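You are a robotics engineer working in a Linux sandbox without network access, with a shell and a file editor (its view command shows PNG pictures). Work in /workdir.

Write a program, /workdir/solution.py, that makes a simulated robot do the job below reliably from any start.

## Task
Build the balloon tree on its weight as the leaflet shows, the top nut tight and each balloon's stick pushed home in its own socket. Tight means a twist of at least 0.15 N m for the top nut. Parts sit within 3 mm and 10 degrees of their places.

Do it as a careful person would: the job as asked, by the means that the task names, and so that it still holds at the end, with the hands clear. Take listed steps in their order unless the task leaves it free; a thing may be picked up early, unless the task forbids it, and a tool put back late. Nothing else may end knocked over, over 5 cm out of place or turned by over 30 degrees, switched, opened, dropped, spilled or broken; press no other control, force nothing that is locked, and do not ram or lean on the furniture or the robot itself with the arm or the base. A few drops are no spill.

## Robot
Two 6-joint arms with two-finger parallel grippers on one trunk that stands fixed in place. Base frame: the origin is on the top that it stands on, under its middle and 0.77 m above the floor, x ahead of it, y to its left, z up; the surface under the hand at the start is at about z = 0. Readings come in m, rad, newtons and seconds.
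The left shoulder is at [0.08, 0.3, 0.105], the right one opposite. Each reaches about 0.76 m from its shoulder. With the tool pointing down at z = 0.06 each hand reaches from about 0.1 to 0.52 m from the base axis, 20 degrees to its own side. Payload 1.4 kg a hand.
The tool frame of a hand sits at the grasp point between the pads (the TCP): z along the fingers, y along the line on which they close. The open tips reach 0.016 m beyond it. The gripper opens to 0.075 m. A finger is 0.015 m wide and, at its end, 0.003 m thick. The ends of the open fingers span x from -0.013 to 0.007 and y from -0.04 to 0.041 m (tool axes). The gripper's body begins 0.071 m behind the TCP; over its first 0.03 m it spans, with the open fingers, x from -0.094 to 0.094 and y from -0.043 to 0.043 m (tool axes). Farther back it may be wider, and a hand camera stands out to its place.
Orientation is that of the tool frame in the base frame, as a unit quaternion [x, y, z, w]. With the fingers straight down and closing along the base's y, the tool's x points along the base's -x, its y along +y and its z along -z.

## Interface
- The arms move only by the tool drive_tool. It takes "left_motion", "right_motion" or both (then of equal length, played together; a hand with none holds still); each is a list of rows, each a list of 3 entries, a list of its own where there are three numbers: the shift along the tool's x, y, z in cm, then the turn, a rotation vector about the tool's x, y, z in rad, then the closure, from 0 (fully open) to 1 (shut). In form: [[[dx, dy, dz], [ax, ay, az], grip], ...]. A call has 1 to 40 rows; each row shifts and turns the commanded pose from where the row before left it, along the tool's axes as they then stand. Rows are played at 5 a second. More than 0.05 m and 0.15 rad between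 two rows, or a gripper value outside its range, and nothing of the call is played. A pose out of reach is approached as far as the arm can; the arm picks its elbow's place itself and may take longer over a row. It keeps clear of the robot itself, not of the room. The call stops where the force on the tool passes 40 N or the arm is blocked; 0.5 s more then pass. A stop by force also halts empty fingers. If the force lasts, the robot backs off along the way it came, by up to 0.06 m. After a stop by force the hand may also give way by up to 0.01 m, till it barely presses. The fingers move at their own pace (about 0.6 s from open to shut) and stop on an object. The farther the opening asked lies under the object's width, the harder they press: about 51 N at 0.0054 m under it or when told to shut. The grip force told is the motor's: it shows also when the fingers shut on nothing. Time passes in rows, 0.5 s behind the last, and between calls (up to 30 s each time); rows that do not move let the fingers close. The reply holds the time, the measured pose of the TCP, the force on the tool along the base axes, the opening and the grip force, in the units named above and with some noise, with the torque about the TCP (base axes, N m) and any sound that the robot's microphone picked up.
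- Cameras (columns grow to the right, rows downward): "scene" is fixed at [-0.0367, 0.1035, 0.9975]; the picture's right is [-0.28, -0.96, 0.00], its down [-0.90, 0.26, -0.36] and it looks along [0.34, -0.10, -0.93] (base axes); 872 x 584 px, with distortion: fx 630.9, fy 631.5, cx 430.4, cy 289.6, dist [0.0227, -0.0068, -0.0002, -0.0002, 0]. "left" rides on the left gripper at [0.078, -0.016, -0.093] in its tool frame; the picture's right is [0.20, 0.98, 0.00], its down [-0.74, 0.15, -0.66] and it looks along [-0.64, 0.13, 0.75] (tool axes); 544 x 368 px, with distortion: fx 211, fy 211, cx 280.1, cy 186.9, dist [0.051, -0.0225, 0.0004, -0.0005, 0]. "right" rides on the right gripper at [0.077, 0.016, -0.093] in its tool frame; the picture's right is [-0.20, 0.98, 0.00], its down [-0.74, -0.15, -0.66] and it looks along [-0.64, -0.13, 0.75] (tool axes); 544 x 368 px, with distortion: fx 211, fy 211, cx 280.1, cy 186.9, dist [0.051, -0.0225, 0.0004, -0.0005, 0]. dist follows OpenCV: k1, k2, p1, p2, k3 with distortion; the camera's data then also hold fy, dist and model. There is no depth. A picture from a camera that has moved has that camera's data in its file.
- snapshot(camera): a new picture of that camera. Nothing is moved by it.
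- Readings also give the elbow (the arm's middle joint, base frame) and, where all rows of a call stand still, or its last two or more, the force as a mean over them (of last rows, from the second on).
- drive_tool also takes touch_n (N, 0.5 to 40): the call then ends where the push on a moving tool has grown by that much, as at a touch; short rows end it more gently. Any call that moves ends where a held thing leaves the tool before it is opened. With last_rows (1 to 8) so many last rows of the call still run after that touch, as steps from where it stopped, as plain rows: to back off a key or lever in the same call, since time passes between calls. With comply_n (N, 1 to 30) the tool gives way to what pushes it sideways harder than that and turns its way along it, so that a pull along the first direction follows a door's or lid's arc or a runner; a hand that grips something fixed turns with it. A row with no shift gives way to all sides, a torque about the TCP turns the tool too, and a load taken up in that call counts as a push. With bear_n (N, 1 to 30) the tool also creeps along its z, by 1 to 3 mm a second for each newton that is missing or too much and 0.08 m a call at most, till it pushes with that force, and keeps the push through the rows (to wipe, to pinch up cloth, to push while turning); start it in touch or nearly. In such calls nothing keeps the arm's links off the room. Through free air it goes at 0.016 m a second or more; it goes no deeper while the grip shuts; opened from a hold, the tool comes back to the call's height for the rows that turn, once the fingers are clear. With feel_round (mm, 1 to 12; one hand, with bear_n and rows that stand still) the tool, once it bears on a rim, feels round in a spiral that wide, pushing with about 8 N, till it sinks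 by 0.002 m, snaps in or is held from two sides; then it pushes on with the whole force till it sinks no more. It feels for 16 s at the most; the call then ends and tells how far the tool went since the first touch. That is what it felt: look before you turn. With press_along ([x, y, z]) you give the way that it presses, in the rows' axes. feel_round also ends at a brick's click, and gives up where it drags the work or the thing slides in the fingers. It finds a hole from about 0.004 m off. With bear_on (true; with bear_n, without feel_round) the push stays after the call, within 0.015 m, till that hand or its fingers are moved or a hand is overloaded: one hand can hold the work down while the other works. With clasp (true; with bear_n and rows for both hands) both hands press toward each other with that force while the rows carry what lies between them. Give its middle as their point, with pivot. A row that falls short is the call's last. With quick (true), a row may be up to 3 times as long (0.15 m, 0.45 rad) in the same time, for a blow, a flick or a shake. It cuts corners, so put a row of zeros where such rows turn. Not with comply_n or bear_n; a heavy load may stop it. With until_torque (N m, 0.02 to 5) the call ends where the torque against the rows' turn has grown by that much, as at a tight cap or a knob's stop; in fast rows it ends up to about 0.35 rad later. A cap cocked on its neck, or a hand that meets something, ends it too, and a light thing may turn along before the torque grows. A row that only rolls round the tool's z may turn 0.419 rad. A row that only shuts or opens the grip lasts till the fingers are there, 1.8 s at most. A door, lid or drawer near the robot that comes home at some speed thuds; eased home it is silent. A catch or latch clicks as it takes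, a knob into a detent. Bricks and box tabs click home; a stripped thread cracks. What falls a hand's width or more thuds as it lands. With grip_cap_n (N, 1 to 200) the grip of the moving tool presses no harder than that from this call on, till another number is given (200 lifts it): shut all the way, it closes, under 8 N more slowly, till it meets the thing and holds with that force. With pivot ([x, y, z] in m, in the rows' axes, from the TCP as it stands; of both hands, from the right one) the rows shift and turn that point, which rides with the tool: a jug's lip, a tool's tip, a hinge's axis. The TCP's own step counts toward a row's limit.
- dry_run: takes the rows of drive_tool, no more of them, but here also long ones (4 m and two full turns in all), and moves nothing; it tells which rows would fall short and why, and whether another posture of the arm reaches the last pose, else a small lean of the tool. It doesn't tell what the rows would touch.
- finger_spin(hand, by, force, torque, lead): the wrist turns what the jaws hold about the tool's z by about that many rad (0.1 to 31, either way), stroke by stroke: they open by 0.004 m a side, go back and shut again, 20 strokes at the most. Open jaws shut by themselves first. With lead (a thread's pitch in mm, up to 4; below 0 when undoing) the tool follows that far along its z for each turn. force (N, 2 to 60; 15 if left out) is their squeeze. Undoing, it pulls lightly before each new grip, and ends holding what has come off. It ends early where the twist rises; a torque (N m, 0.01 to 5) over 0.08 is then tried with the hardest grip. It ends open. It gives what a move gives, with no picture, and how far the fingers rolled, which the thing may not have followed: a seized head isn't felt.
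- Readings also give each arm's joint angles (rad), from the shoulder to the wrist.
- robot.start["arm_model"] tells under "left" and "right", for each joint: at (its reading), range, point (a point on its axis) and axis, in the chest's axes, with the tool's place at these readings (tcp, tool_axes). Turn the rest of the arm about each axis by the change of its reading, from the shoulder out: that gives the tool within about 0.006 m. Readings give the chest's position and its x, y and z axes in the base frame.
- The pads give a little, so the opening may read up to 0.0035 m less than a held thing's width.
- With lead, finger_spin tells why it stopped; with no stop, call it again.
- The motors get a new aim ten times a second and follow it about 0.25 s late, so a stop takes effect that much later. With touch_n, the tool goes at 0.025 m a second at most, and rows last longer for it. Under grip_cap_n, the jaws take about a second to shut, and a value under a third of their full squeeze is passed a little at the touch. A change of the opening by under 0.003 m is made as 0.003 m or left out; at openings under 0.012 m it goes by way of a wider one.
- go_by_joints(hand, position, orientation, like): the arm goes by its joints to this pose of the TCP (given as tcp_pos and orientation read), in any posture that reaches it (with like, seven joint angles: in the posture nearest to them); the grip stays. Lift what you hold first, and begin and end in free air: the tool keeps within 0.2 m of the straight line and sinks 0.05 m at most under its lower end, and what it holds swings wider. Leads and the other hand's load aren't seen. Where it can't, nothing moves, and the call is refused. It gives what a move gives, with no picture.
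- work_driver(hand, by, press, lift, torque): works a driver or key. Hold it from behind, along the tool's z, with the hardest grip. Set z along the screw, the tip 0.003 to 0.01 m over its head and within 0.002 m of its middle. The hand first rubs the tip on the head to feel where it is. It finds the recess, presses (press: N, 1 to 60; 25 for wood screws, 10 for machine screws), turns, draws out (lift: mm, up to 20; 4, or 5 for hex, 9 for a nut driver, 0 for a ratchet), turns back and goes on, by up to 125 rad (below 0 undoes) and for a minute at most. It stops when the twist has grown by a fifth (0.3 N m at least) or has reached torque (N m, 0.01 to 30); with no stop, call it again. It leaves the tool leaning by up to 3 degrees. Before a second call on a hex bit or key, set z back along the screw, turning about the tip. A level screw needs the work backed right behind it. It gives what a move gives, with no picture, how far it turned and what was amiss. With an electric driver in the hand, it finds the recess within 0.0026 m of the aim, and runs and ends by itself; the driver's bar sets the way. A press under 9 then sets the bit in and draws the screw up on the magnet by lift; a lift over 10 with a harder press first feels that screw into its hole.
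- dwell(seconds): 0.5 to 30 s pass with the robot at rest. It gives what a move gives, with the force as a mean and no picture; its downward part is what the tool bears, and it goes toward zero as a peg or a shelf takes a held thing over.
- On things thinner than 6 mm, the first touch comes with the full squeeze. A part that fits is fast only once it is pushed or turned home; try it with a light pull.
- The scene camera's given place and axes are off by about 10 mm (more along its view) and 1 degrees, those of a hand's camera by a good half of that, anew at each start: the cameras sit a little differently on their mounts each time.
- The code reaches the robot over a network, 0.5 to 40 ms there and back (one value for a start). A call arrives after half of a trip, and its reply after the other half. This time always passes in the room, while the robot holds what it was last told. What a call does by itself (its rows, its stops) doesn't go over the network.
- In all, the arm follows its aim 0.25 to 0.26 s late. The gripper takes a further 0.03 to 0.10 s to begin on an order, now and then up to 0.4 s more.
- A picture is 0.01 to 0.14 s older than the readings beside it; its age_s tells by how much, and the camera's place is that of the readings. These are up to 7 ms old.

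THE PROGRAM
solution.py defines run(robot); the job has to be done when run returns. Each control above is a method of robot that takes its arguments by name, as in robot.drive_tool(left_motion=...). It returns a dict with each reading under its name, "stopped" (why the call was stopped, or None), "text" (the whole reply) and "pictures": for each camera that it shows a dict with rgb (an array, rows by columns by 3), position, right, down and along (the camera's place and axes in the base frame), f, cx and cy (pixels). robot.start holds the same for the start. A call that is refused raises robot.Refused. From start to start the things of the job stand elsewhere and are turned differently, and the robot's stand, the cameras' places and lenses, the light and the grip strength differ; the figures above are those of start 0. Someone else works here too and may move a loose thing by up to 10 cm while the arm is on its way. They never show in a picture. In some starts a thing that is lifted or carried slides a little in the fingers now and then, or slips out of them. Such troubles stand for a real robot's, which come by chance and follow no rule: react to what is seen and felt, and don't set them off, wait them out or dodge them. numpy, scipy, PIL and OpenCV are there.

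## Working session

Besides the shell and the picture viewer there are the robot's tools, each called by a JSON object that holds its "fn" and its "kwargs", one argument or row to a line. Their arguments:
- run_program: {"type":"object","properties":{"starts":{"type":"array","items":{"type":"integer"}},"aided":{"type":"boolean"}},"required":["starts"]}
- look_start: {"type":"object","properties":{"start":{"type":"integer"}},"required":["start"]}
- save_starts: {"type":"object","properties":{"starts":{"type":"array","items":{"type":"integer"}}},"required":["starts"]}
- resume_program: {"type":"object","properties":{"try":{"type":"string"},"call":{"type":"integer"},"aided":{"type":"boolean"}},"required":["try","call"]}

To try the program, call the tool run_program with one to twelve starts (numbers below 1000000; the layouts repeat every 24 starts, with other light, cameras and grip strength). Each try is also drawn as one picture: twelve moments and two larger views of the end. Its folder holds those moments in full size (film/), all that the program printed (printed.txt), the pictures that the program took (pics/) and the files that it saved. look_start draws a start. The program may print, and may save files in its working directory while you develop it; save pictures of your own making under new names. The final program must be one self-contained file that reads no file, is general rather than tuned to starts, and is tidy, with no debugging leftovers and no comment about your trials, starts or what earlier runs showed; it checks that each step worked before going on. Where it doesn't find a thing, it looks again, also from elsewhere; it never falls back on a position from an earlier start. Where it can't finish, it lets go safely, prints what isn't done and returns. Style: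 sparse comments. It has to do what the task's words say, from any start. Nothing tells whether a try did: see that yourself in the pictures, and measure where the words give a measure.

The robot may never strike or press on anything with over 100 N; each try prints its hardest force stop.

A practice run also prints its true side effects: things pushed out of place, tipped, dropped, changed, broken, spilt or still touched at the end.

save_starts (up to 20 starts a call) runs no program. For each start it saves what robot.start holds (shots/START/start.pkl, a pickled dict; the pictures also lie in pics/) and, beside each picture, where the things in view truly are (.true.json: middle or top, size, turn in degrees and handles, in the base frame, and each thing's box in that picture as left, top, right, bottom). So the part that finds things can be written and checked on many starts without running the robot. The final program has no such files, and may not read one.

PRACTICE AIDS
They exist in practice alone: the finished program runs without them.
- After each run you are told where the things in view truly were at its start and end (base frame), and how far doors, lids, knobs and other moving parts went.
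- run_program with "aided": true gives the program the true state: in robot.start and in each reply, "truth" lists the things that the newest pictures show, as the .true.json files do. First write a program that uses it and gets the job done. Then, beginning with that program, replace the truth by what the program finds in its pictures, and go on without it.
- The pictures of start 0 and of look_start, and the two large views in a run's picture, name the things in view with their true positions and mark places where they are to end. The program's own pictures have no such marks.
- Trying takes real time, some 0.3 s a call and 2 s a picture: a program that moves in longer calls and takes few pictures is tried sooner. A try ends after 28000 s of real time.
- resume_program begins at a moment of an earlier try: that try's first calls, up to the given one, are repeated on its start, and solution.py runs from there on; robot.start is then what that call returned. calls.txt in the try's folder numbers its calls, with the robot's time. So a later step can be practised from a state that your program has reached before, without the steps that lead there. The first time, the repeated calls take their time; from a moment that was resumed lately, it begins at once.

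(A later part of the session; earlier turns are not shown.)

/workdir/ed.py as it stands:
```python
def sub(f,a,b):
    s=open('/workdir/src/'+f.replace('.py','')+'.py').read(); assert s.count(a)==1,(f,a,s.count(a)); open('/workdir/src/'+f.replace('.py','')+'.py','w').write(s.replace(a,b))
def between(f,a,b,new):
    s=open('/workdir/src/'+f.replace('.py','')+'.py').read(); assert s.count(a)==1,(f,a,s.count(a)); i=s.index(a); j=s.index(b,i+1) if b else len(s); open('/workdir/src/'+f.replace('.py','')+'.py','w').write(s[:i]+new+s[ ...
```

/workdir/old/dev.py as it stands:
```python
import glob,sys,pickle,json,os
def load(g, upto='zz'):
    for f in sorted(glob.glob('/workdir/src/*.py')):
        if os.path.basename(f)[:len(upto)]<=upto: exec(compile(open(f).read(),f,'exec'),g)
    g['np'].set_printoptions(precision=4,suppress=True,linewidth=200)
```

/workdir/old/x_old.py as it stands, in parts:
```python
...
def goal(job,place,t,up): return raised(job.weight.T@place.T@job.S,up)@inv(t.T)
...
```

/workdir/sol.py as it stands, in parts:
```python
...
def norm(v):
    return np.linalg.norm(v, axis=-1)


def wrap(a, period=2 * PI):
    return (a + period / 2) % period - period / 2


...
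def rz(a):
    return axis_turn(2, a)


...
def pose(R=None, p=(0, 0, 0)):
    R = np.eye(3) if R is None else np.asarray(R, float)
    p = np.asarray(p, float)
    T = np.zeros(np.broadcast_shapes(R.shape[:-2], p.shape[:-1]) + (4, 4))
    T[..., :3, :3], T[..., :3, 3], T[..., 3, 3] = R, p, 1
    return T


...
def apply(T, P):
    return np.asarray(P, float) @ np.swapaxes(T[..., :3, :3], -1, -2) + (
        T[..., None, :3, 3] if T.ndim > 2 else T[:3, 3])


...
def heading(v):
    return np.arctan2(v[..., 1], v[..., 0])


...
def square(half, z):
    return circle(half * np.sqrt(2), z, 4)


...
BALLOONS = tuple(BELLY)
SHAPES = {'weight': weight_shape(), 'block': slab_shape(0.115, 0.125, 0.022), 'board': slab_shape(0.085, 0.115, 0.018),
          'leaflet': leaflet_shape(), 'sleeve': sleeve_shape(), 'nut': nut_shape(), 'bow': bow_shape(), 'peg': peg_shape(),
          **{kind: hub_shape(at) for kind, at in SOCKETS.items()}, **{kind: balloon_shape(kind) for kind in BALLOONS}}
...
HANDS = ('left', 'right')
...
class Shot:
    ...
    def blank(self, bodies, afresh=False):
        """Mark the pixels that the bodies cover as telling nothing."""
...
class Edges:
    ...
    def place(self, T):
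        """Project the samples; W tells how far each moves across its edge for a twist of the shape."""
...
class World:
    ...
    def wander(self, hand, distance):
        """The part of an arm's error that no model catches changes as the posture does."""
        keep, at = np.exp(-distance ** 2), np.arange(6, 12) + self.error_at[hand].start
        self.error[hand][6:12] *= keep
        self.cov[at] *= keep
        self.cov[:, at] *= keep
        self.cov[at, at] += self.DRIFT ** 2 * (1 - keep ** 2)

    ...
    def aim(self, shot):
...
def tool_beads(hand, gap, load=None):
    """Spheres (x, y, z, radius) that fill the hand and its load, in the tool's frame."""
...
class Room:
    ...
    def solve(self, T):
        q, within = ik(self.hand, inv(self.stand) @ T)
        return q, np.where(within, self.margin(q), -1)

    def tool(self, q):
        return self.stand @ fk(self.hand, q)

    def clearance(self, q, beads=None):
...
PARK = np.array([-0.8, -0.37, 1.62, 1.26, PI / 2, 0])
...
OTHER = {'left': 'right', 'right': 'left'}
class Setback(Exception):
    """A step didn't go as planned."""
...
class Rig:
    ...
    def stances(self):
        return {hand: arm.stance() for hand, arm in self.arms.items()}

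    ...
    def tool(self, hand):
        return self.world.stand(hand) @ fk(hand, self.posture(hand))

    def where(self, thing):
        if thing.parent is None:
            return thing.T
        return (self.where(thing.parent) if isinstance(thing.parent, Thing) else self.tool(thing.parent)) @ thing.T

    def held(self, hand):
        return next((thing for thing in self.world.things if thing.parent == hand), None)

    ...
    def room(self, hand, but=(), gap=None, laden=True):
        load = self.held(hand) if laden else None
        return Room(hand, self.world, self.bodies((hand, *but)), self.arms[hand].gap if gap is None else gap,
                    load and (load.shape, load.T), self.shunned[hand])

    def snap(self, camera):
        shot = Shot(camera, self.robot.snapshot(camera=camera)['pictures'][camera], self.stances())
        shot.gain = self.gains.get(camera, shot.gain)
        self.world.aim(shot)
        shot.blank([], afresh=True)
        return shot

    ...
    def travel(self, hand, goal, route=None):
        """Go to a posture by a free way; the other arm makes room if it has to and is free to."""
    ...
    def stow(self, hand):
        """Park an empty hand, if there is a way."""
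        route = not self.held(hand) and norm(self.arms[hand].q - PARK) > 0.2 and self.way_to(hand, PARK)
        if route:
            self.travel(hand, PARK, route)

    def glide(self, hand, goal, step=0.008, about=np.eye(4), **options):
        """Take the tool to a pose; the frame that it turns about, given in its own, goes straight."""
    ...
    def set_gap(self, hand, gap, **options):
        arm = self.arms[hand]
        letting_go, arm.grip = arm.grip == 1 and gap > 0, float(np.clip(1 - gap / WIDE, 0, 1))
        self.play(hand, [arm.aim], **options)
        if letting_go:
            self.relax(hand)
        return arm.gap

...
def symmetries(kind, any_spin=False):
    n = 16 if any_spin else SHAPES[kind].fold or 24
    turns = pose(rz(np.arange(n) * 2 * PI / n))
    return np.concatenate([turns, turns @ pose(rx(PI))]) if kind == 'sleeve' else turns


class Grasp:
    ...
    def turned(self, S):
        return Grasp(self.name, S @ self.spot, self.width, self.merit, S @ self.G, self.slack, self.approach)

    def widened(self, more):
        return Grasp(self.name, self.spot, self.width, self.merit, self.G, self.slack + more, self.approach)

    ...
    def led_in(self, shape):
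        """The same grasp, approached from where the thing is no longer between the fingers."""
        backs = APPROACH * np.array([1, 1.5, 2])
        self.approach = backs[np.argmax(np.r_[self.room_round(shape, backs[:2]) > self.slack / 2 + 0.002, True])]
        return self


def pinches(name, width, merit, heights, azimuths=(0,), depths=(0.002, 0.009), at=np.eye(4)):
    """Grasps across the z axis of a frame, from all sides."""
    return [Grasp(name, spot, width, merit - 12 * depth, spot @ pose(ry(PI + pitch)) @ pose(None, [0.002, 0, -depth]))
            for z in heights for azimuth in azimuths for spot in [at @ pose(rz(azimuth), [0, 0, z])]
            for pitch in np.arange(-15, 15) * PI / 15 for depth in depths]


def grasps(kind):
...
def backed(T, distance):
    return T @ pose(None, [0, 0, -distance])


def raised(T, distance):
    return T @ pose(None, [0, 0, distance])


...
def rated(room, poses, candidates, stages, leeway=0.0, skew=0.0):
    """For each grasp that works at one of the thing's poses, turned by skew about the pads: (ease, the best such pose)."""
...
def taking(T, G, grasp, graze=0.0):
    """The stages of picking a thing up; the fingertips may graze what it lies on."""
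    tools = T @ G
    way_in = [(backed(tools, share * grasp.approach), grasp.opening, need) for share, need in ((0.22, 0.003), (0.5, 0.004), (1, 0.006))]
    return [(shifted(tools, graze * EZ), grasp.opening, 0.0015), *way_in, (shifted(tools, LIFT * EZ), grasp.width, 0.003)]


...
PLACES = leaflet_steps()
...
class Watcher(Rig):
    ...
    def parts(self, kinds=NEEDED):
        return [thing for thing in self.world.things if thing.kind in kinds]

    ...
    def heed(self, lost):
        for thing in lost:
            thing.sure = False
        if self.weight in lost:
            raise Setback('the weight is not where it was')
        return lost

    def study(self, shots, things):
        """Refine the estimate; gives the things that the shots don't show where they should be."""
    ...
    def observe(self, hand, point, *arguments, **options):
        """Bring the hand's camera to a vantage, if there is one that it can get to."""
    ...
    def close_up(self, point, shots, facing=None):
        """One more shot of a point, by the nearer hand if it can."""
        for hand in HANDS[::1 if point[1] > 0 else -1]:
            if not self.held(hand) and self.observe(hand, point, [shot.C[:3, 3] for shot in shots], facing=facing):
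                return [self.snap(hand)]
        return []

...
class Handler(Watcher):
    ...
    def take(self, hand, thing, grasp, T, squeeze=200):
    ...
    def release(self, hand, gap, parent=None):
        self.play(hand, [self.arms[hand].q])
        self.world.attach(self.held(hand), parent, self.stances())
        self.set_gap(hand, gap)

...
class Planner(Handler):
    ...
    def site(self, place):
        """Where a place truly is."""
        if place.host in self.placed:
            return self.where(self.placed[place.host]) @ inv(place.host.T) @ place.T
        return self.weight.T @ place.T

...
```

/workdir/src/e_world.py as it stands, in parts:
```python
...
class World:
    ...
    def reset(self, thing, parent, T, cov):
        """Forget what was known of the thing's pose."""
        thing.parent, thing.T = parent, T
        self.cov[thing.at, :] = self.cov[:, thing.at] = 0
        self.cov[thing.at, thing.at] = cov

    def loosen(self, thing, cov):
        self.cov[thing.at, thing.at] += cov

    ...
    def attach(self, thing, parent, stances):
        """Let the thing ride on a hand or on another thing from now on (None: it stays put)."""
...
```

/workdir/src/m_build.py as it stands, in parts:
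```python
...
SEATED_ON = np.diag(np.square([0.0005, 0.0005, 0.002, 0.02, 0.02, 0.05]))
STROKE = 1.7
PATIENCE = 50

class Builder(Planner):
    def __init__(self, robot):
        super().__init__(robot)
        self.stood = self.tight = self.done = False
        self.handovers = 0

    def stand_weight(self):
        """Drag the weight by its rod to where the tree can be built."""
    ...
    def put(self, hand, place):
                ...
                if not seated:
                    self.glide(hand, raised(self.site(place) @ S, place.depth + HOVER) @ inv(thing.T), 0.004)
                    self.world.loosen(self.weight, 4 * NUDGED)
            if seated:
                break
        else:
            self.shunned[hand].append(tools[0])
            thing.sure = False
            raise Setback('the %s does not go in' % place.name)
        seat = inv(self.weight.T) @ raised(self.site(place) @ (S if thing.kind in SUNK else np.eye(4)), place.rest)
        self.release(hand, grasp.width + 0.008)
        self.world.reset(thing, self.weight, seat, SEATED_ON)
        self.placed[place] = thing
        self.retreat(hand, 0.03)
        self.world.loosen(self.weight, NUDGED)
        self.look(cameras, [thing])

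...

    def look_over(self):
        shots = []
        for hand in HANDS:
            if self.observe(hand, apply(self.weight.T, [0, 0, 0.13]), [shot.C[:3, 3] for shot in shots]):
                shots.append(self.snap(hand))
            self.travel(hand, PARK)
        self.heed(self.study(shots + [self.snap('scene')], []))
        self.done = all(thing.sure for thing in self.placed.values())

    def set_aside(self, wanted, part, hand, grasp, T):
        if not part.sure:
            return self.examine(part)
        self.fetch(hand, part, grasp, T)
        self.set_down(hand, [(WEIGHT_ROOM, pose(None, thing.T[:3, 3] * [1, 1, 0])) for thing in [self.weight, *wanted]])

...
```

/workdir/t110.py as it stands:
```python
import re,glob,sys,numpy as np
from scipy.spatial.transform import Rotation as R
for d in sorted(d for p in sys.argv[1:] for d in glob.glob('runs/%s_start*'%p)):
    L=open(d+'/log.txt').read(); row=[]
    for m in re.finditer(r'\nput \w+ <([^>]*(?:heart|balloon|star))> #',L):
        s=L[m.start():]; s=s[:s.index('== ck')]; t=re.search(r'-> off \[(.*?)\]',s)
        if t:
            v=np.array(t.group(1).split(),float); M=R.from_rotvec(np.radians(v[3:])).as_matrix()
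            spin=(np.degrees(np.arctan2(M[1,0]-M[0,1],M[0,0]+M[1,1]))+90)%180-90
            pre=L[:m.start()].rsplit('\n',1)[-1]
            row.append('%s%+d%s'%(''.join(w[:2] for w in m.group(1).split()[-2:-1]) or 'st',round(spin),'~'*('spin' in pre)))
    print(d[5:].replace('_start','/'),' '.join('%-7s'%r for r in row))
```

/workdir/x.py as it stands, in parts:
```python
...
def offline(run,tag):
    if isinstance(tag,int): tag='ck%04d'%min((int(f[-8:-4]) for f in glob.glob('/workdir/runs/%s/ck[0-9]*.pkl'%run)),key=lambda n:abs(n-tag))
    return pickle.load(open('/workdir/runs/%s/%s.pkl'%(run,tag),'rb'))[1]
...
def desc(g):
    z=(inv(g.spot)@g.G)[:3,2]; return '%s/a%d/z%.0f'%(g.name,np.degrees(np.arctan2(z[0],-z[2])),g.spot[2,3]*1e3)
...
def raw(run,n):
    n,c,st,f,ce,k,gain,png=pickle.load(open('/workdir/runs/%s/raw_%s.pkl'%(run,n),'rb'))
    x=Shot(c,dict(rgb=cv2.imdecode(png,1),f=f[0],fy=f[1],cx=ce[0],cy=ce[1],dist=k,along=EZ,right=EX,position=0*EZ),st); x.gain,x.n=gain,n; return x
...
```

View /workdir/start0/pics/000_scene.png

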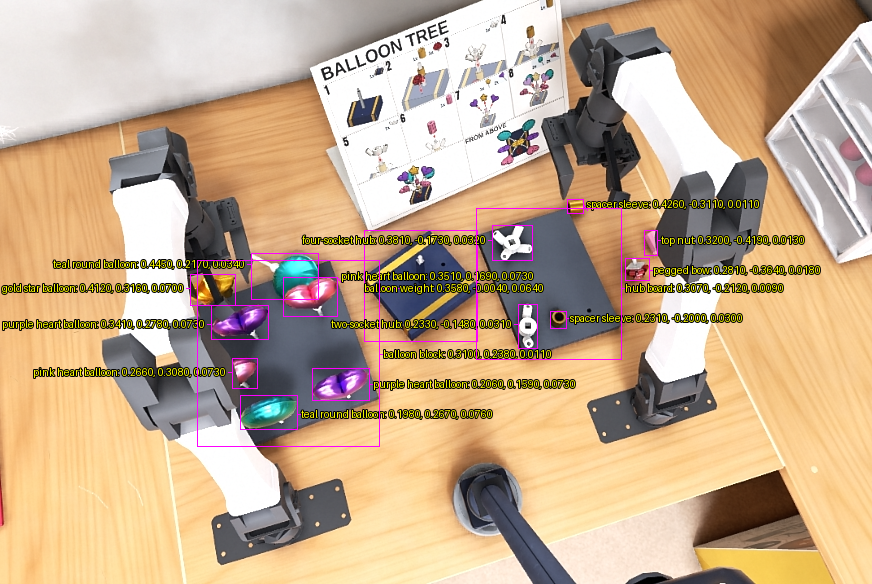

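```bash
cd /workdir && export OMP_NUM_THREADS=1 OPENBLAS_NUM_THREADS=1 && python t110.py 044 048; sed -n 40,70p src/c_models.py; sed -n 95,158p src/c_models.py
```

```text
044/100 pu-1    pu+0    st+1    pi-2    te+2    pi-1    te+2   
044/101 pu+0    st+0    pu+0    te-4    te-2    pi-4    pi+1   
044/102 pu+0    pu+0    st+0    te+0    pi+1    pi-5    te+25~ 
044/103 st+0    pu+0    pu+1    pi-3    te-1    pi-2    te-2   
044/104 pu+1    pu-1    st-1    pi+3    te+0    pi+1    te-1   
044/105 pu-1    pu+1    st+1    pi-2    pi-2    te+2    te-1   
044/106 st+0    pu+0    pu+0    pi-1    te+2    te-1    pi+0   
044/107 pu+0    st+0    pu-1    pi+1    pi-1    te+1    te+2   
044/108 pu-1    st+1    pu+0    pi-2    te-2    pi-3    te-2   
044/109 pu+0    pu+0    st+0    pi+2    te+2    pi-2    te+2   
048/210 pu-1    st+0    pu+0    te-4    pi-3    pi+0    te+1   
048/211 pu+0    pu+0    st-1    pi+0    te-4    pi+0    te+0   
048/212 pu+1    pu+0    st-1    pi+2    te+0    pi-3    te-4   
048/213 pu+0    st+0    pu+1    pi-2    te+1    te-2    pi+1   
048/214 st+1    pu+1    pu+0    pi+5    te-2    pi-6    te-2   
048/215 pu-1    pu+1    st-1    pi-2    te-3    te-2    pi-4   
048/216 pu+0    pu+0    st+2    pi-2    pi+0    te+2    te-1   
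048/217 pu+0    pu+1    st+1    te+0    pi+2    pi-2    te+1   
048/218 pu-1    st+0    pu-1    pi+1    te+1    pi+4    te+2   
048/219 pu-1    pu+0    st-1    te-3    pi+1    pi+1    te+0   
048/220 pu+0    pu-1    st+0    pi+1    te+1    pi-5    te+70~ 
048/221 st+2    pu+2    pu+0    te-1    te+1    pi+2    pi+2   
    s.outline(circle(0.0035, 0, 12)[::-1] + BOW_HOLE, EZ, 'any')
    s.solid(np.vstack([square(0.0049, DECK - 0.001), square(0.0049, SHOULDER)]), 'any', probes=0)
    return s.solid(drum(0.004, SHOULDER - 0.001, 0.004, ROD_TOP, 12), 'any', 3e-4, probes=0).done(1)


SLEEVE, HUB, NUT = 0.0233, 0.0177, 0.034


def sleeve_shape():
    s = Shape(0.002).solid(drum(0.011, -SLEEVE / 2, 0.011, SLEEVE / 2), 'gold', probes=24)
    for turn in (0, PI):
        s.outline(circle(0.0075, SLEEVE / 2), EZ, 'gold', at=pose(rx(turn)))
    return s.done(0)


def socket_poses(azimuths, tilt, radius, z):
    return [pose(rz(np.radians(a))) @ pose(ry(np.radians(tilt)), [radius, 0, z]) for a in azimuths]


SOCKETS = {'hub4': socket_poses((45, 135, 225, 315), 50, 0.03175, 0.0216),
           'hub2': socket_poses((0, 180), 32, 0.0314, 0.0208)}


def hub_shape(sockets):
    s = Shape(0.002).solid(drum(0.014, 0, 0.014, HUB), 'white')
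    s.outline(square(0.00515, HUB), EZ, 'white')
    s.outline(square(0.00515, 0), EZ, 'white', at=pose(rx(PI)))
    for at in sockets:
        s.solid(drum(0.0071, -0.021, 0.0071, 0, 16), 'white', at=at, probes=10)
        s.outline(circle(0.0033, 0, 12), EZ, 'white', at=at)
    return s.done(len(sockets))
HEART = np.array([[0, 69], [13, 80], [36, 103], [40.5, 112], [41, 124], [34, 133], [21, 138.5], [7, 134], [0, 122]]) / 1000
BELLY = {'pink': 0.108, 'purple': 0.108, 'teal': 0.105, 'star': 0.093}
STICK = 0.0525


def inflated(seam, apex):
    rings = [np.insert(apex + (np.array(seam) - apex) * np.cos(a), 1, 0.016 * np.sin(a), axis=1)
             for a in np.radians([0, 30, -30, 60, -60, 85, -85])]
    return np.vstack(rings)


def balloon_shape(kind):
    s = Shape(0.002)
    s.solid(np.vstack([circle(0.0018, 0, 12), drum(0.003, 0.001, 0.003, STICK + 0.001, 12)]), 'white', 1e-4, False, probes=0)
    s.solid(np.vstack([circle(0.003, STICK, 12), drum(0.008, 0.061, 0.008, 0.07, 12)]), 'white', 3e-4, False, probes=0)
    s.probe(brick([0], [0], np.linspace(0.024, 0.064, 14)), 0 * EZ, 'white')
    s.step, apex = 0.004, np.array([0, BELLY[kind]])
    if kind == 'teal':
        lobes = [circle(0.04, 0, 20)[:, :2] + apex]
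    elif kind == 'star':
        a = np.arange(10) * PI / 5
        rim = np.c_[np.sin(a), np.cos(a)] * np.tile([0.0415, 0.0258], 5)[:, None] + apex
        lobes = [[rim[k - 1], rim[k], rim[k + 1], apex] for k in range(0, 10, 2)]
    else:
        lobes = [HEART, HEART * [-1, 1]]
    for seam in lobes:
        s.solid(inflated(seam, apex), 'gold' if kind == 'star' else kind, 1e-3, False, probes=40 // len(lobes))
    return s.done(2)


def finger_shape():
    """The finger on the tool's +y side, with its pad in the plane y = 0."""
    cuts = [np.array([[xp, 0, z], [xp, yp, z], [xm, 0, z], [xm, ym, z]]) / 1000 for z, xp, yp, xm, ym in (
        (15, 6, 2.8, -4.4, 2.8), (12, 6.8, 2.8, -7.6, 3), (-3, 6.8, 4.8, -20, 4), (-22, 6.8, 10.5, -33, 5),
        (-46, 6.8, 21, -50, 8), (-52, 9, 22, -92, 10), (-63, 13, 24, -92, 12))]
    s = Shape(0.003)
    for k in range(4):
        s.solid(np.vstack(cuts[k:k + 2]), 'grey', 15e-5, False)
    return s.solid(np.vstack(cuts[4:])).done()


def limb(*solids):
    s = Shape(1)
    for points in solids:
        s.solid(points)
    return s.done()


def axle(radius, half, centre=(0, 0, 0)):
    return apply(pose(rx(PI / 2), centre), drum(radius, -half, radius, half, 8))


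BALLOONS = tuple(BELLY)
SHAPES = {'weight': weight_shape(), 'block': slab_shape(0.115, 0.125, 0.022), 'board': slab_shape(0.085, 0.115, 0.018),
          'leaflet': leaflet_shape(), 'sleeve': sleeve_shape(), 'nut': nut_shape(), 'bow': bow_shape(), 'peg': peg_shape(),
          **{kind: hub_shape(at) for kind, at in SOCKETS.items()}, **{kind: balloon_shape(kind) for kind in BALLOONS}}
FINGER = finger_shape()
PALM = limb(brick((-0.094, 0.012), (-0.048, 0.048), (-0.09, -0.063)))
LINKS = [limb(drum(0.05, -0.105, 0.05, -0.04, 8), axle(0.042, 0.05, (0.02, 0, 0))),
         limb(brick((-0.03, 0.03), (-0.036, 0.036), (0, 0.264)), axle(0.04, 0.048, (0, 0, 0.264))),
         limb(brick((-0.09, 0.03), (-0.048, 0.048), (-0.03, 0.06)), brick((-0.087, -0.033), (-0.03, 0.03), (0.05, 0.245))),
         limb(axle(0.032, 0.036), brick((-0.092, -0.03), (-0.031, 0.031), (0, 0.105))),
         limb(drum(0.032, -0.03, 0.032, 0.04, 8)),
         limb(drum(0.032, -0.13, 0.032, -0.08, 8) - [0.044, 0, 0], brick((-0.02, 0.1), (-0.022, 0.022), (-0.135, -0.09)))]
```

```bash
cd /workdir && export OMP_NUM_THREADS=1 OPENBLAS_NUM_THREADS=1 && cp -r src src_bak_1510 && cat ed.py && cat > e3.py <<'E'
from ed import *
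sub('j_watch','''        for hand in HANDS[::1 if point[1] > 0 else -1]:
            if not self.held(hand) and''','''        for hand in HANDS[::1 if point[1] > 0 else -1]:
            if norm(self.tool(OTHER[hand])[:3, 3] - point) < 0.1:
                self.stow(OTHER[hand])
            if not self.held(hand) and''')
sub('k_job','''        self.world.attach(self.held(hand), parent, self.stances())
        self.set_gap(hand, gap)''','''        self.world.attach(self.held(hand), parent, self.stances())
        self.set_gap(hand, gap, grip_cap_n=200)''')
sub('m_build','''STROKE = 1.7
''','''SPUN = np.diag(np.square([0, 0, 0, 0.02, 0.02, 0.2]))
ASKEW = {'star': 0.1, 'purple': 0.1, 'teal': 0.25, 'pink': 0.25}
STROKE = 1.7
''')
sub('m_build','''        self.handovers = 0

    def stand_weight''','''        self.handovers, self.turned = 0, []

    def stand_weight''')
sub('m_build','''            raise Setback('the %s does not go in' % place.name)
        seat = inv''','''            raise Setback('the %s does not go in' % place.name)
        self.let_go(hand, place, S, cameras)

    def let_go(self, hand, place, S, cameras):
        thing = self.held(hand)
        seat = inv''')
sub('m_build','''        self.release(hand, grasp.width + 0.008)
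        self.world.reset(thing, self.weight, seat''','''        self.release(hand, self.arms[hand].gap + 0.009)
        self.world.reset(thing, self.weight, seat''')
between('m_build','    def look_over(self):','    def set_aside(','''    def spin(self, place):
        """How far a balloon is turned about its stick, and how far of that is amiss, as either face may be in front."""
        D = inv(self.site(place)) @ self.where(self.placed[place])
        spin = np.arctan2(D[1, 0] - D[0, 1], D[0, 0] + D[1, 1])
        return spin, wrap(2 * spin) / 2

    def twist_options(self, place, S):
        """Ways to turn a balloon in its socket to the spin S: (ease, hand, grasp, pose)."""
        thing = self.placed[place]
        at = self.where(thing)

        def turning(T, G, grasp):
            after, free = self.site(place) @ S @ inv(at) @ T @ G, grasp.width + 0.008
            return taking(T, G, grasp)[:-1] + [(after, free, 0.002), (backed(after, 0.03), free, 0.003)]

        return [(ease, hand, grasp, T) for hand in HANDS for grasp, (ease, T) in rated(
            self.room(hand, (OTHER[hand], thing)), at @ symmetries(thing.kind), grasps(thing.kind), turning).items()]

    def turn_to_front(self, place):
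        """Turn a balloon in its socket to face as the leaflet shows; false if no hand can."""
        thing, (spin, amiss) = self.placed[place], self.spin(place)
        self.turned.append(place)
        for share in (1, 0.6, 0.35):
            S = pose(rz(spin - share * amiss))
            options = self.twist_options(place, S)
            if options:
                _, hand, grasp, T = max(options, key=lambda option: option[0])
                self.take(hand, thing, grasp, T, 10)
                try:
                    seat = self.site(place) @ S
                    self.glide(hand, raised(seat, -0.001) @ inv(thing.T), 0.003, thing.T, force=-2 * seat[:3, 2])
                finally:
                    self.let_go(hand, place, S, [hand])
                return True
        return False

    def look_over(self):
        """Check the whole tree; balloons that have rolled in their sockets are turned back."""
        shots = []
        for hand in HANDS:
            if self.observe(hand, apply(self.weight.T, [0, 0, 0.15]), [shot.C[:3, 3] for shot in shots]):
                shots.append(self.snap(hand))
            self.travel(hand, PARK)
        for thing in self.parts(BALLOONS):
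            self.world.loosen(thing, SPUN)
        self.heed(self.study(shots + [self.snap('scene')], []))
        if all(thing.sure for thing in self.placed.values()):
            self.done = not any([self.turn_to_front(place) for place in PLACES[::-1] if place.kind in ASKEW
                                 and abs(self.spin(place)[1]) > ASKEW[place.kind] and self.turned.count(place) < 3])

''')
E
python e3.py && sed -n '/def let_go/,/def turn_nut/p' src/m_build.py; sed -n '/def absorb/,/^    def [a-z]*(/p' src/e_world.py | head -80; grep -n "def loosen" -A8 src/e_world.py
```

```text
def sub(f,a,b):
    s=open('/workdir/src/'+f.replace('.py','')+'.py').read(); assert s.count(a)==1,(f,a,s.count(a)); open('/workdir/src/'+f.replace('.py','')+'.py','w').write(s.replace(a,b))
def between(f,a,b,new):
    s=open('/workdir/src/'+f.replace('.py','')+'.py').read(); assert s.count(a)==1,(f,a,s.count(a)); i=s.index(a); j=s.index(b,i+1) if b else len(s); open('/workdir/src/'+f.replace('.py','')+'.py','w').write(s[:i]+new+s[j:])
    def let_go(self, hand, place, S, cameras):
        thing = self.held(hand)
        seat = inv(self.weight.T) @ raised(self.site(place) @ (S if thing.kind in SUNK else np.eye(4)), place.rest)
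        self.release(hand, self.arms[hand].gap + 0.009)
        self.world.reset(thing, self.weight, seat, SEATED_ON)
        self.placed[place] = thing
        self.retreat(hand, 0.03)
        self.world.loosen(self.weight, NUDGED)
        self.look(cameras, [thing])

    def turn_nut(self, hand, tilt, roll):
    def absorb(self, shots, things, play=PLAY, rounds=7, fingers=False, reach=36):
        """Fit the estimate to the edges of the things in the shots."""
        n = len(self.cov)
        x, cov, play_cov = np.zeros(n), self.cov, np.eye(12) * play ** 2
        edges, first = {}, {}
        for shot in shots:
            shot.slack = np.zeros(12)
        for turn in range(rounds):
            H, b, backs = np.zeros((n, n)), np.zeros(n), []
            for shot in shots:
                frames, camera = self.aim(shot)
                placed = {thing: self.locate(thing, frames) for thing in self.things}
                targets = [(thing, thing.shape) + placed[thing] for thing in things]
                if fingers:
                    targets += [(k, FINGER, T, frames[shot.camera][1]) for k, T in enumerate(shot.fingers)]
                Hs, bs = np.zeros((n + 12, n + 12)), np.zeros(n + 12)
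                for key, shape, T, A in targets:
                    if turn % 3 == 0:
                        bodies = shot.bodies + [(other.shape, at[0]) for other, at in placed.items()]
                        edges[shot, key] = Edges(shot, shape, T, [body for body in bodies if body[1] is not T])
                    e = edges[shot, key]
                    if e.count < 6:
                        continue
                    A = A - camera
                    e.place(T)
                    if (shot, key) not in first:
                        first[shot, key] = A[:, :n] @ self.cov @ A[:, :n].T + A[:, n:] @ play_cov @ A[:, n:].T
                    spread = np.sqrt(np.sum(e.W @ first[shot, key] * e.W, 1))
                    e.search(1.5 + np.minimum(3 * spread, reach) * max(0, 1 - turn / (rounds - 1.5)) ** 2)
                    H6, b6 = e.equations()
                    Hs += A.T @ H6 @ A
                    bs += A.T @ b6
                K = np.linalg.inv(Hs[n:, n:] + np.eye(12) / play ** 2)
                rest = bs[n:] - shot.slack / play ** 2
                H += Hs[:n, :n] - Hs[:n, n:] @ K @ Hs[n:, :n]
                b += bs[:n] - Hs[:n, n:] @ K @ rest
                backs.append((K @ rest, K @ Hs[n:, :n]))
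            cov = np.linalg.solve(np.eye(n) + self.cov @ H, self.cov)
            dx = cov @ (b + H @ x) - x
            x += dx
            self.nudge(dx)
            for shot, (own, linked) in zip(shots, backs):
                shot.slack = shot.slack + own - linked @ dx
        self.cov = (cov + cov.T) / 2
        for shot in shots:
            self.aim(shot)
        return {key: e for key, e in edges.items() if e.count >= 6}
95:    def loosen(self, thing, cov):
96-        self.cov[thing.at, thing.at] += cov
97-
98-    def wander(self, hand, distance):
99-        """The part of an arm's error that no model catches changes as the posture does."""
100-        keep, at = np.exp(-distance ** 2), np.arange(6, 12) + self.error_at[hand].start
101-        self.error[hand][6:12] *= keep
102-        self.cov[at] *= keep
103-        self.cov[:, at] *= keep
```

```bash
cd /workdir && export OMP_NUM_THREADS=1 OPENBLAS_NUM_THREADS=1 && cat > t118.py <<'E'
from x import *
import re
PICS[0]=False; LOG[0]=open('/dev/null','w')
for s in map(int,sys.argv[1:]):
    run='048_start%d'%s; job=offline(run,9999); job.turned=[]
    for t in job.world.things: t.shape=SHAPES[t.kind]
    n0=max(int(f[-8:-4]) for f in glob.glob('runs/%s/ck[0-9]*.pkl'%run))
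    names=sorted((f.split('raw_')[1][:-4] for f in glob.glob('runs/%s/raw_*.pkl'%run)),key=lambda n:int(n[:-1]))[-3:]
    shots=[raw(run,n) for n in names]
    for x in shots:
        for h in HANDS: job.world.wander(h,1)
    for x in shots: job.world.aim(x); x.blank([],afresh=True)
    B=[p for p in PLACES if p.kind in ASKEW]
    before=[np.degrees(job.spin(p)[1]) for p in B]
    for t in job.parts(BALLOONS): job.world.loosen(t,SPUN)
    for h in HANDS: job.arms[h].q=PARK.copy()
    lost=job.study(shots,[])
    row=[]
    for p,b in zip(B,before):
        t=job.placed[p]; sp,am=job.spin(p); sd=np.degrees(np.sqrt(job.world.cov[t.at,t.at][5,5]))
        T0=t.T; ns=[]
        for d in (-.33,.33):
            t.T=T0@pose(rz(d-am)); o=job.twist_options(p,pose(rz(sp-am))); ns.append(len(o))
        t.T=T0
        row.append('%s %+.0f>%+.0f(%.1f) %d/%d'%(p.kind[:2],b,np.degrees(am),sd,*ns))
    print(s,len(lost),' | '.join(row),flush=True)
E
(python t118.py 210 211 212 213 214 215 > o0.txt 2>&1 &  python t118.py 216 217 218 219 220 221 > o1.txt 2>&1; wait); cat o0.txt o1.txt | cut -c1-220
```

```text
210 0 st -2>-1(1.3) 3/3 | pu +4>+18(1.2) 0/0 | pu +1>+8(1.2) 0/0 | te +1>-2(1.1) 4/5 | te -26>-27(1.3) 1/3 | pi -6>-10(1.3) 3/4 | pi +4>+9(1.9) 5/5
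211 0 st -3>-2(1.7) 2/0 | pu -2>-3(1.3) 0/0 | pu -2>-2(1.6) 0/0 | te -5>-9(1.5) 1/0 | te -0>+8(2.4) 5/4 | pi -2>-3(10.9) 1/2 | pi -0>+7(1.6) 6/3
212 0 st +1>+4(1.6) 1/3 | pu +4>+17(1.2) 0/0 | pu -2>-5(1.4) 0/0 | te -4>-9(1.2) 2/3 | te +2>+8(1.5) 3/3 | pi -3>-9(1.3) 1/6 | pi +8>+10(1.4) 5/4
213 0 st -0>+2(1.6) 3/3 | pu -0>-1(1.4) 0/0 | pu +1>+2(1.4) 3/3 | te -5>-8(1.3) 0/0 | te +8>+8(1.4) 1/3 | pi -6>-9(1.2) 1/3 | pi +1>+8(1.4) 6/9
214 0 st +2>+0(2.2) 1/3 | pu +3>+16(1.6) 0/0 | pu +2>+3(4.7) 0/0 | te -2>-6(1.6) 3/2 | te -0>+8(3.7) 5/6 | pi -7>-8(1.4) 3/3 | pi +8>+9(1.2) 4/2
215 0 st -2>-0(1.8) 2/3 | pu -2>-16(1.2) 0/0 | pu -2>-9(2.2) 0/0 | te -5>-7(1.8) 4/3 | te -5>-10(4.9) 5/6 | pi -4>-6(2.2) 2/3 | pi -2>+8(2.0) 3/2
216 0 st +3>+6(1.6) 2/3 | pu -1>-3(1.2) 0/0 | pu -0>-3(2.2) 0/0 | te -1>+1(1.7) 3/3 | te +1>+13(2.8) 5/6 | pi -4>-7(2.1) 2/2 | pi +4>+11(1.8) 2/3
217 0 st +1>+1(2.3) 2/1 | pu +1>+4(1.6) 0/0 | pu +4>+14(3.1) 0/0 | te -4>-10(1.1) 4/5 | te +1>+5(1.6) 6/2 | pi -6>-8(1.9) 3/3 | pi +7>+7(2.3) 2/2
218 0 st +1>-1(1.6) 2/2 | pu -3>-18(1.5) 0/0 | pu +1>+6(1.8) 0/0 | te -5>-9(1.2) 3/2 | te +2>+9(1.4) 5/6 | pi +4>-7(1.7) 2/2 | pi +5>+9(1.3) 4/3
219 0 st -2>-3(2.6) 2/2 | pu -1>-5(3.1) 0/0 | pu +1>+1(2.5) 0/0 | te -0>-1(2.5) 3/2 | te -3>+8(1.6) 3/4 | pi -2>-11(2.0) 4/4 | pi +4>+6(4.5) 6/2
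220 0 st -1>+1(1.4) 4/3 | pu -3>-18(1.3) 0/0 | pu +3>+14(1.6) 4/2 | te +6>+22(1.2) 3/1 | te +70>+79(1.5) 2/4 | pi -6>-8(1.4) 6/4 | pi +6>+10(1.2) 5/4
221 0 st -0>-1(1.3) 3/3 | pu -2>-7(1.1) 0/0 | pu +4>+10(1.4) 3/3 | te -6>-9(1.5) 0/0 | te +1>+7(2.3) 2/3 | pi +2>+1(1.7) 4/5 | pi +3>+11(1.4) 7/9
```

```bash
cd /workdir && export OMP_NUM_THREADS=1 OPENBLAS_NUM_THREADS=1 && cat > t119.py <<'E'
from x import *
PICS[0]=False; LOG[0]=open('/dev/null','w')
for s in map(int,sys.argv[1:]):
    run='048_start%d'%s; job=offline(run,9999); job.turned=[]
    for t in job.world.things: t.shape=SHAPES[t.kind]
    for p in [p for p in PLACES if p.kind=='purple']:
        t=job.placed[p]; sp,am=job.spin(p); T0=t.T; t.T=T0@pose(rz(.31-am)); at=job.where(t); goal=job.site(p)@pose(rz(sp-am))
        rows=[]
        for h in HANDS:
            room=job.room(h,(OTHER[h],t))
            for g in grasps('purple'):
                for k,S in enumerate(symmetries('purple')):
                    T=at@S; after=goal@S@g.G; free=g.width+.008
                    st=taking(T,g.G,g)[:-1]+[(after,free,.002),(backed(after,.03),free,.003)]
                    q,m=room.solve(np.array([x[0] for x in st]))
                    if m.min()>.05:
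                        c=[room.clearance(q[i],tool_beads(h,st[i][1]))[0]-st[i][2] for i in range(len(st))]
                        rows.append((min(c),h,desc(g),k,m.min(),np.round(np.array(c)*1e3).astype(int)))
        rows.sort(key=lambda r:-r[0]); print(s,p.name,len(rows))
        for r in rows[:4]: print('   ',r[1:4],'%.2f'%r[4],r[5])
        t.T=T0
E
python t119.py 210 212 214 218 | cut -c1-160
```

```text
210 right purple heart 69
    ('right', 'stick/a-47/z41', 0) 0.43 [-13  -6   2   9 -13   4]
    ('left', 'stick/a-59/z41', 1) 0.16 [-13  -6   2   6 -12  -1]
    ('left', 'stick/a72/z32', 0) 0.42 [-13  -8  -4   1 -14   0]
    ('left', 'stick/a84/z41', 0) 0.28 [-14  -7  -1   4 -10  -1]
210 left purple heart 113
    ('right', 'body/a59/z106', 0) 0.16 [-1  6  8  7 -4 14]
    ('right', 'body/a72/z106', 0) 0.45 [ -3  -3   0  -2 -12  -6]
    ('left', 'stick/a59/z32', 1) 0.31 [-14 -12  -7  -6 -17  -6]
    ('right', 'body/a84/z106', 0) 0.69 [-16 -13 -14 -10 -20 -19]
212 right purple heart 111
    ('left', 'stick/a96/z32', 0) 0.13 [-16 -15 -12  -3 -14  -8]
    ('left', 'stick/a96/z32', 0) 0.14 [-18 -16 -14  -6 -19  -7]
    ('left', 'body/a84/z106', 1) 0.05 [-16 -17 -19 -11 -20 -19]
    ('right', 'stick/a96/z22', 1) 0.15 [-17 -13 -13 -21 -19 -21]
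212 left purple heart 72
    ('left', 'stick/a-59/z41', 0) 0.33 [-10  -2   2   3 -11  -1]
    ('left', 'stick/a-47/z41', 0) 0.42 [ -9  -3   5   8 -15   4]
    ('left', 'stick/a-59/z41', 0) 0.36 [-15  -8   0   1 -13  -4]
    ('right', 'stick/a59/z32', 0) 0.25 [-14 -12  -8  -7 -16  -6]
214 right purple heart 125
    ('right', 'body/a59/z106', 0) 0.10 [-2  4  2  0 -4  5]
    ('right', 'body/a72/z106', 0) 0.34 [ -3  -4  -5  -8 -11  -9]
    ('left', 'stick/a96/z32', 1) 0.21 [-14 -13 -10  -4 -14  -6]
    ('right', 'stick/a96/z32', 0) 0.05 [-17 -19 -17 -19  -8 -13]
214 left purple heart 70
    ('right', 'stick/a-47/z41', 0) 0.28 [-10  -5   6  11 -10   7]
    ('right', 'stick/a-47/z41', 0) 0.27 [-12 -10   0  11 -13   6]
    ('right', 'stick/a-35/z41', 0) 0.17 [-11 -10   8  16 -14  11]
    ('left', 'stick/a72/z32', 0) 0.19 [-12  -8  -6   0 -14  -1]
218 right purple heart 99
    ('right', 'body/a59/z106', 0) 0.07 [ 3  4  3  1 -7  6]
    ('right', 'body/a72/z106', 0) 0.24 [ -1  -2  -3  -6 -11  -6]
    ('left', 'stick/a96/z32', 1) 0.08 [-16 -15 -12  -4 -10  -9]
    ('left', 'stick/a96/z32', 1) 0.09 [-18 -16 -15  -6 -15  -8]
218 left purple heart 66
    ('left', 'stick/a84/z41', 0) 0.10 [-12  -9  -7  -2 -11   0]
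    ('right', 'stick/a-47/z41', 0) 0.13 [ -9  -2   3  11 -13   4]
    ('right', 'stick/a-59/z41', 0) 0.23 [ -3   1   1   9 -13  -1]
    ('left', 'stick/a84/z32', 0) 0.08 [-13  -8  -5  -1 -12   3]
```

```bash
cd /workdir && export OMP_NUM_THREADS=1 OPENBLAS_NUM_THREADS=1 && cat > t119.py <<'E'
from x import *
PICS[0]=False; LOG[0]=open('/dev/null','w')
rim=[g.widened(0.006).led_in(SHAPES['purple']) for g in pinches('body',0.029,0.3,[0.106,0.118],depths=(0.02,0.035))]
for s in map(int,sys.argv[1:]):
    run='048_start%d'%s; job=offline(run,9999); job.turned=[]
    for t in job.world.things: t.shape=SHAPES[t.kind]
    for p in [p for p in PLACES if p.kind=='purple']:
      for d in (-.31,.31):
        t=job.placed[p]; sp,am=job.spin(p); T0=t.T; t.T=T0@pose(rz(d-am)); at=job.where(t); goal=job.site(p)@pose(rz(sp-am))
        rows=[]
        for h in HANDS:
            room=job.room(h,(OTHER[h],t))
            for g in rim:
                for k,S in enumerate(symmetries('purple')):
                    T=at@S; after=goal@S@g.G; free=g.width+.008
                    st=taking(T,g.G,g)[:-1]+[(after,free,.002),(backed(after,.03),free,.003)]
                    q,m=room.solve(np.array([x[0] for x in st]))
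                    if m.min()>-.1:
                        c=[room.clearance(q[i],tool_beads(h,st[i][1]))[0]-st[i][2] for i in range(len(st))]
                        rows.append((min(min(c)*30,m.min()-.1),h[0],desc(g),k,m.min(),min(c)*1e3))
        rows.sort(key=lambda r:-r[0]); print(s,int(np.degrees(heading(job.weight.T[:3,0]))),p.name[:5],'%+.0f'%d,sum(r[0]>0 for r in rows),' | '.join('%s %s %d m%.2f c%.0f'%r[1:] for r in rows[:2]))
        t.T=T0
E
(python t119.py 210 211 212 213 214 215 > o0.txt 2>&1 &  python t119.py 216 217 218 219 220 221 > o1.txt 2>&1; wait); cat o0.txt o1.txt | cut -c1-150
```

```text
210 -166 right -0 0 r body/a-11/z106 1 m-0.09 c-25 | r body/a11/z106 0 m-0.05 c-38
210 -166 right +0 0 r body/a0/z106 1 m-0.04 c-19 | r body/a-35/z106 0 m-0.06 c-34
210 -166 left  -0 0 l body/a72/z106 0 m-0.03 c-3 | l body/a72/z118 0 m0.00 c-5
210 -166 left  +0 1 r body/a72/z118 0 m0.27 c5 | r body/a59/z106 0 m0.08 c5
211 -33 right -0 1 l body/a72/z118 1 m0.36 c5 | l body/a72/z118 1 m0.42 c-1
211 -33 right +0 0 l body/a72/z106 1 m-0.08 c-10 | l body/a84/z118 1 m0.31 c-14
211 -33 left  -0 0 l body/a48/z118 0 m0.09 c-4 | l body/a48/z118 0 m0.02 c-5
211 -33 left  +0 0 l body/a-11/z106 0 m-0.02 c14 | l body/a0/z106 0 m0.18 c-5
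212 -16 right -0 1 l body/a72/z118 1 m0.26 c4 | l body/a59/z106 1 m0.07 c3
212 -16 right +0 0 l body/a84/z118 1 m-0.10 c-15 | l body/a96/z106 1 m0.05 c-17
212 -16 left  -0 0 l body/a-11/z106 1 m0.03 c-38 | l body/a-35/z118 1 m-0.08 c-40
212 -16 left  +0 0 l body/a0/z106 1 m-0.05 c-51 | l body/a0/z106 0 m-0.06 c-59
213 -51 right -0 1 l body/a72/z118 1 m0.24 c4 | l body/a72/z118 1 m0.30 c-3
213 -51 right +0 1 l body/a72/z118 1 m0.38 c4 | l body/a59/z106 1 m0.06 c3
213 -51 left  -0 5 l body/a0/z106 1 m0.25 c14 | l body/a0/z118 1 m0.22 c8
213 -51 left  +0 2 l body/a0/z106 1 m0.28 c7 | l body/a0/z118 1 m0.25 c1
214 1 right -0 0 l body/a72/z118 0 m0.13 c-1 | l body/a72/z118 0 m0.06 c-2
214 1 right +0 0 r body/a72/z118 0 m0.23 c-1 | r body/a72/z118 0 m0.17 c-2
214 1 left  -0 0 l body/a11/z106 1 m-0.05 c-41 | l body/a-35/z106 0 m-0.01 c-59
214 1 left  +0 0 r body/a-11/z106 0 m-0.08 c-68 | r body/a-24/z106 0 m-0.10 c-70
215 9 right -0 0 l body/a72/z118 0 m-0.05 c-1 | l body/a72/z106 0 m-0.08 c-5
215 9 right +0 1 r body/a72/z118 0 m0.25 c3 | r body/a59/z106 0 m0.09 c1
215 9 left  -0 0 r body/a11/z106 1 m-0.10 c-43
215 9 left  +0 0 r body/a-35/z106 1 m-0.09 c-41 | r body/a-24/z106 1 m-0.03 c-53
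216 0 right -0 0 l body/a72/z118 0 m0.05 c-3 | l body/a72/z118 0 m-0.03 c3
216 0 right +0 1 r body/a72/z118 0 m0.13 c3 | r body/a59/z106 0 m0.03 c3
216 0 left  -0 0 
216 0 left  +0 0 
217 16 right -0 0 l body/a72/z106 0 m-0.10 c-9 | l body/a84/z118 0 m-0.06 c-14
217 16 right +0 1 r body/a72/z118 0 m0.19 c5 | r body/a72/z118 0 m0.26 c-2
217 16 left  -0 0 
217 16 left  +0 0 r body/a24/z106 0 m-0.09 c-42 | r body/a-11/z106 1 m-0.03 c-43
218 0 right -0 0 l body/a72/z118 0 m0.04 c-2 | l body/a72/z118 0 m-0.04 c5
218 0 right +0 0 r body/a72/z118 0 m0.06 c2 | r body/a59/z106 0 m-0.01 c1
218 0 left  -0 0 
218 0 left  +0 0 
219 -166 right -0 0 
219 -166 right +0 0 
219 -166 left  -0 0 l body/a72/z106 0 m-0.08 c-12 | l body/a-59/z106 1 m-0.09 c-16
219 -166 left  +0 1 r body/a72/z118 0 m0.12 c4 | r body/a59/z106 0 m0.02 c2
220 -13 right -0 4 l body/a72/z118 0 m0.43 c5 | l body/a59/z106 0 m0.19 c6
220 -13 right +0 0 l body/a72/z118 0 m-0.06 c-3 | l body/a72/z106 0 m-0.08 c-5
220 -13 left  -0 9 l body/a11/z106 1 m0.31 c26 | l body/a24/z106 1 m0.28 c18
220 -13 left  +0 3 l body/a11/z106 1 m0.17 c19 | l body/a0/z106 1 m0.16 c25
221 -42 right -0 2 l body/a72/z118 1 m0.23 c1 | l body/a72/z118 1 m0.29 c0
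221 -42 right +0 2 l body/a72/z118 1 m0.27 c1 | l body/a72/z118 1 m0.33 c0
221 -42 left  -0 2 l body/a0/z106 0 m0.25 c8 | l body/a0/z118 0 m0.22 c1
221 -42 left  +0 4 l body/a0/z106 0 m0.26 c18 | l body/a0/z118 0 m0.22 c12
```

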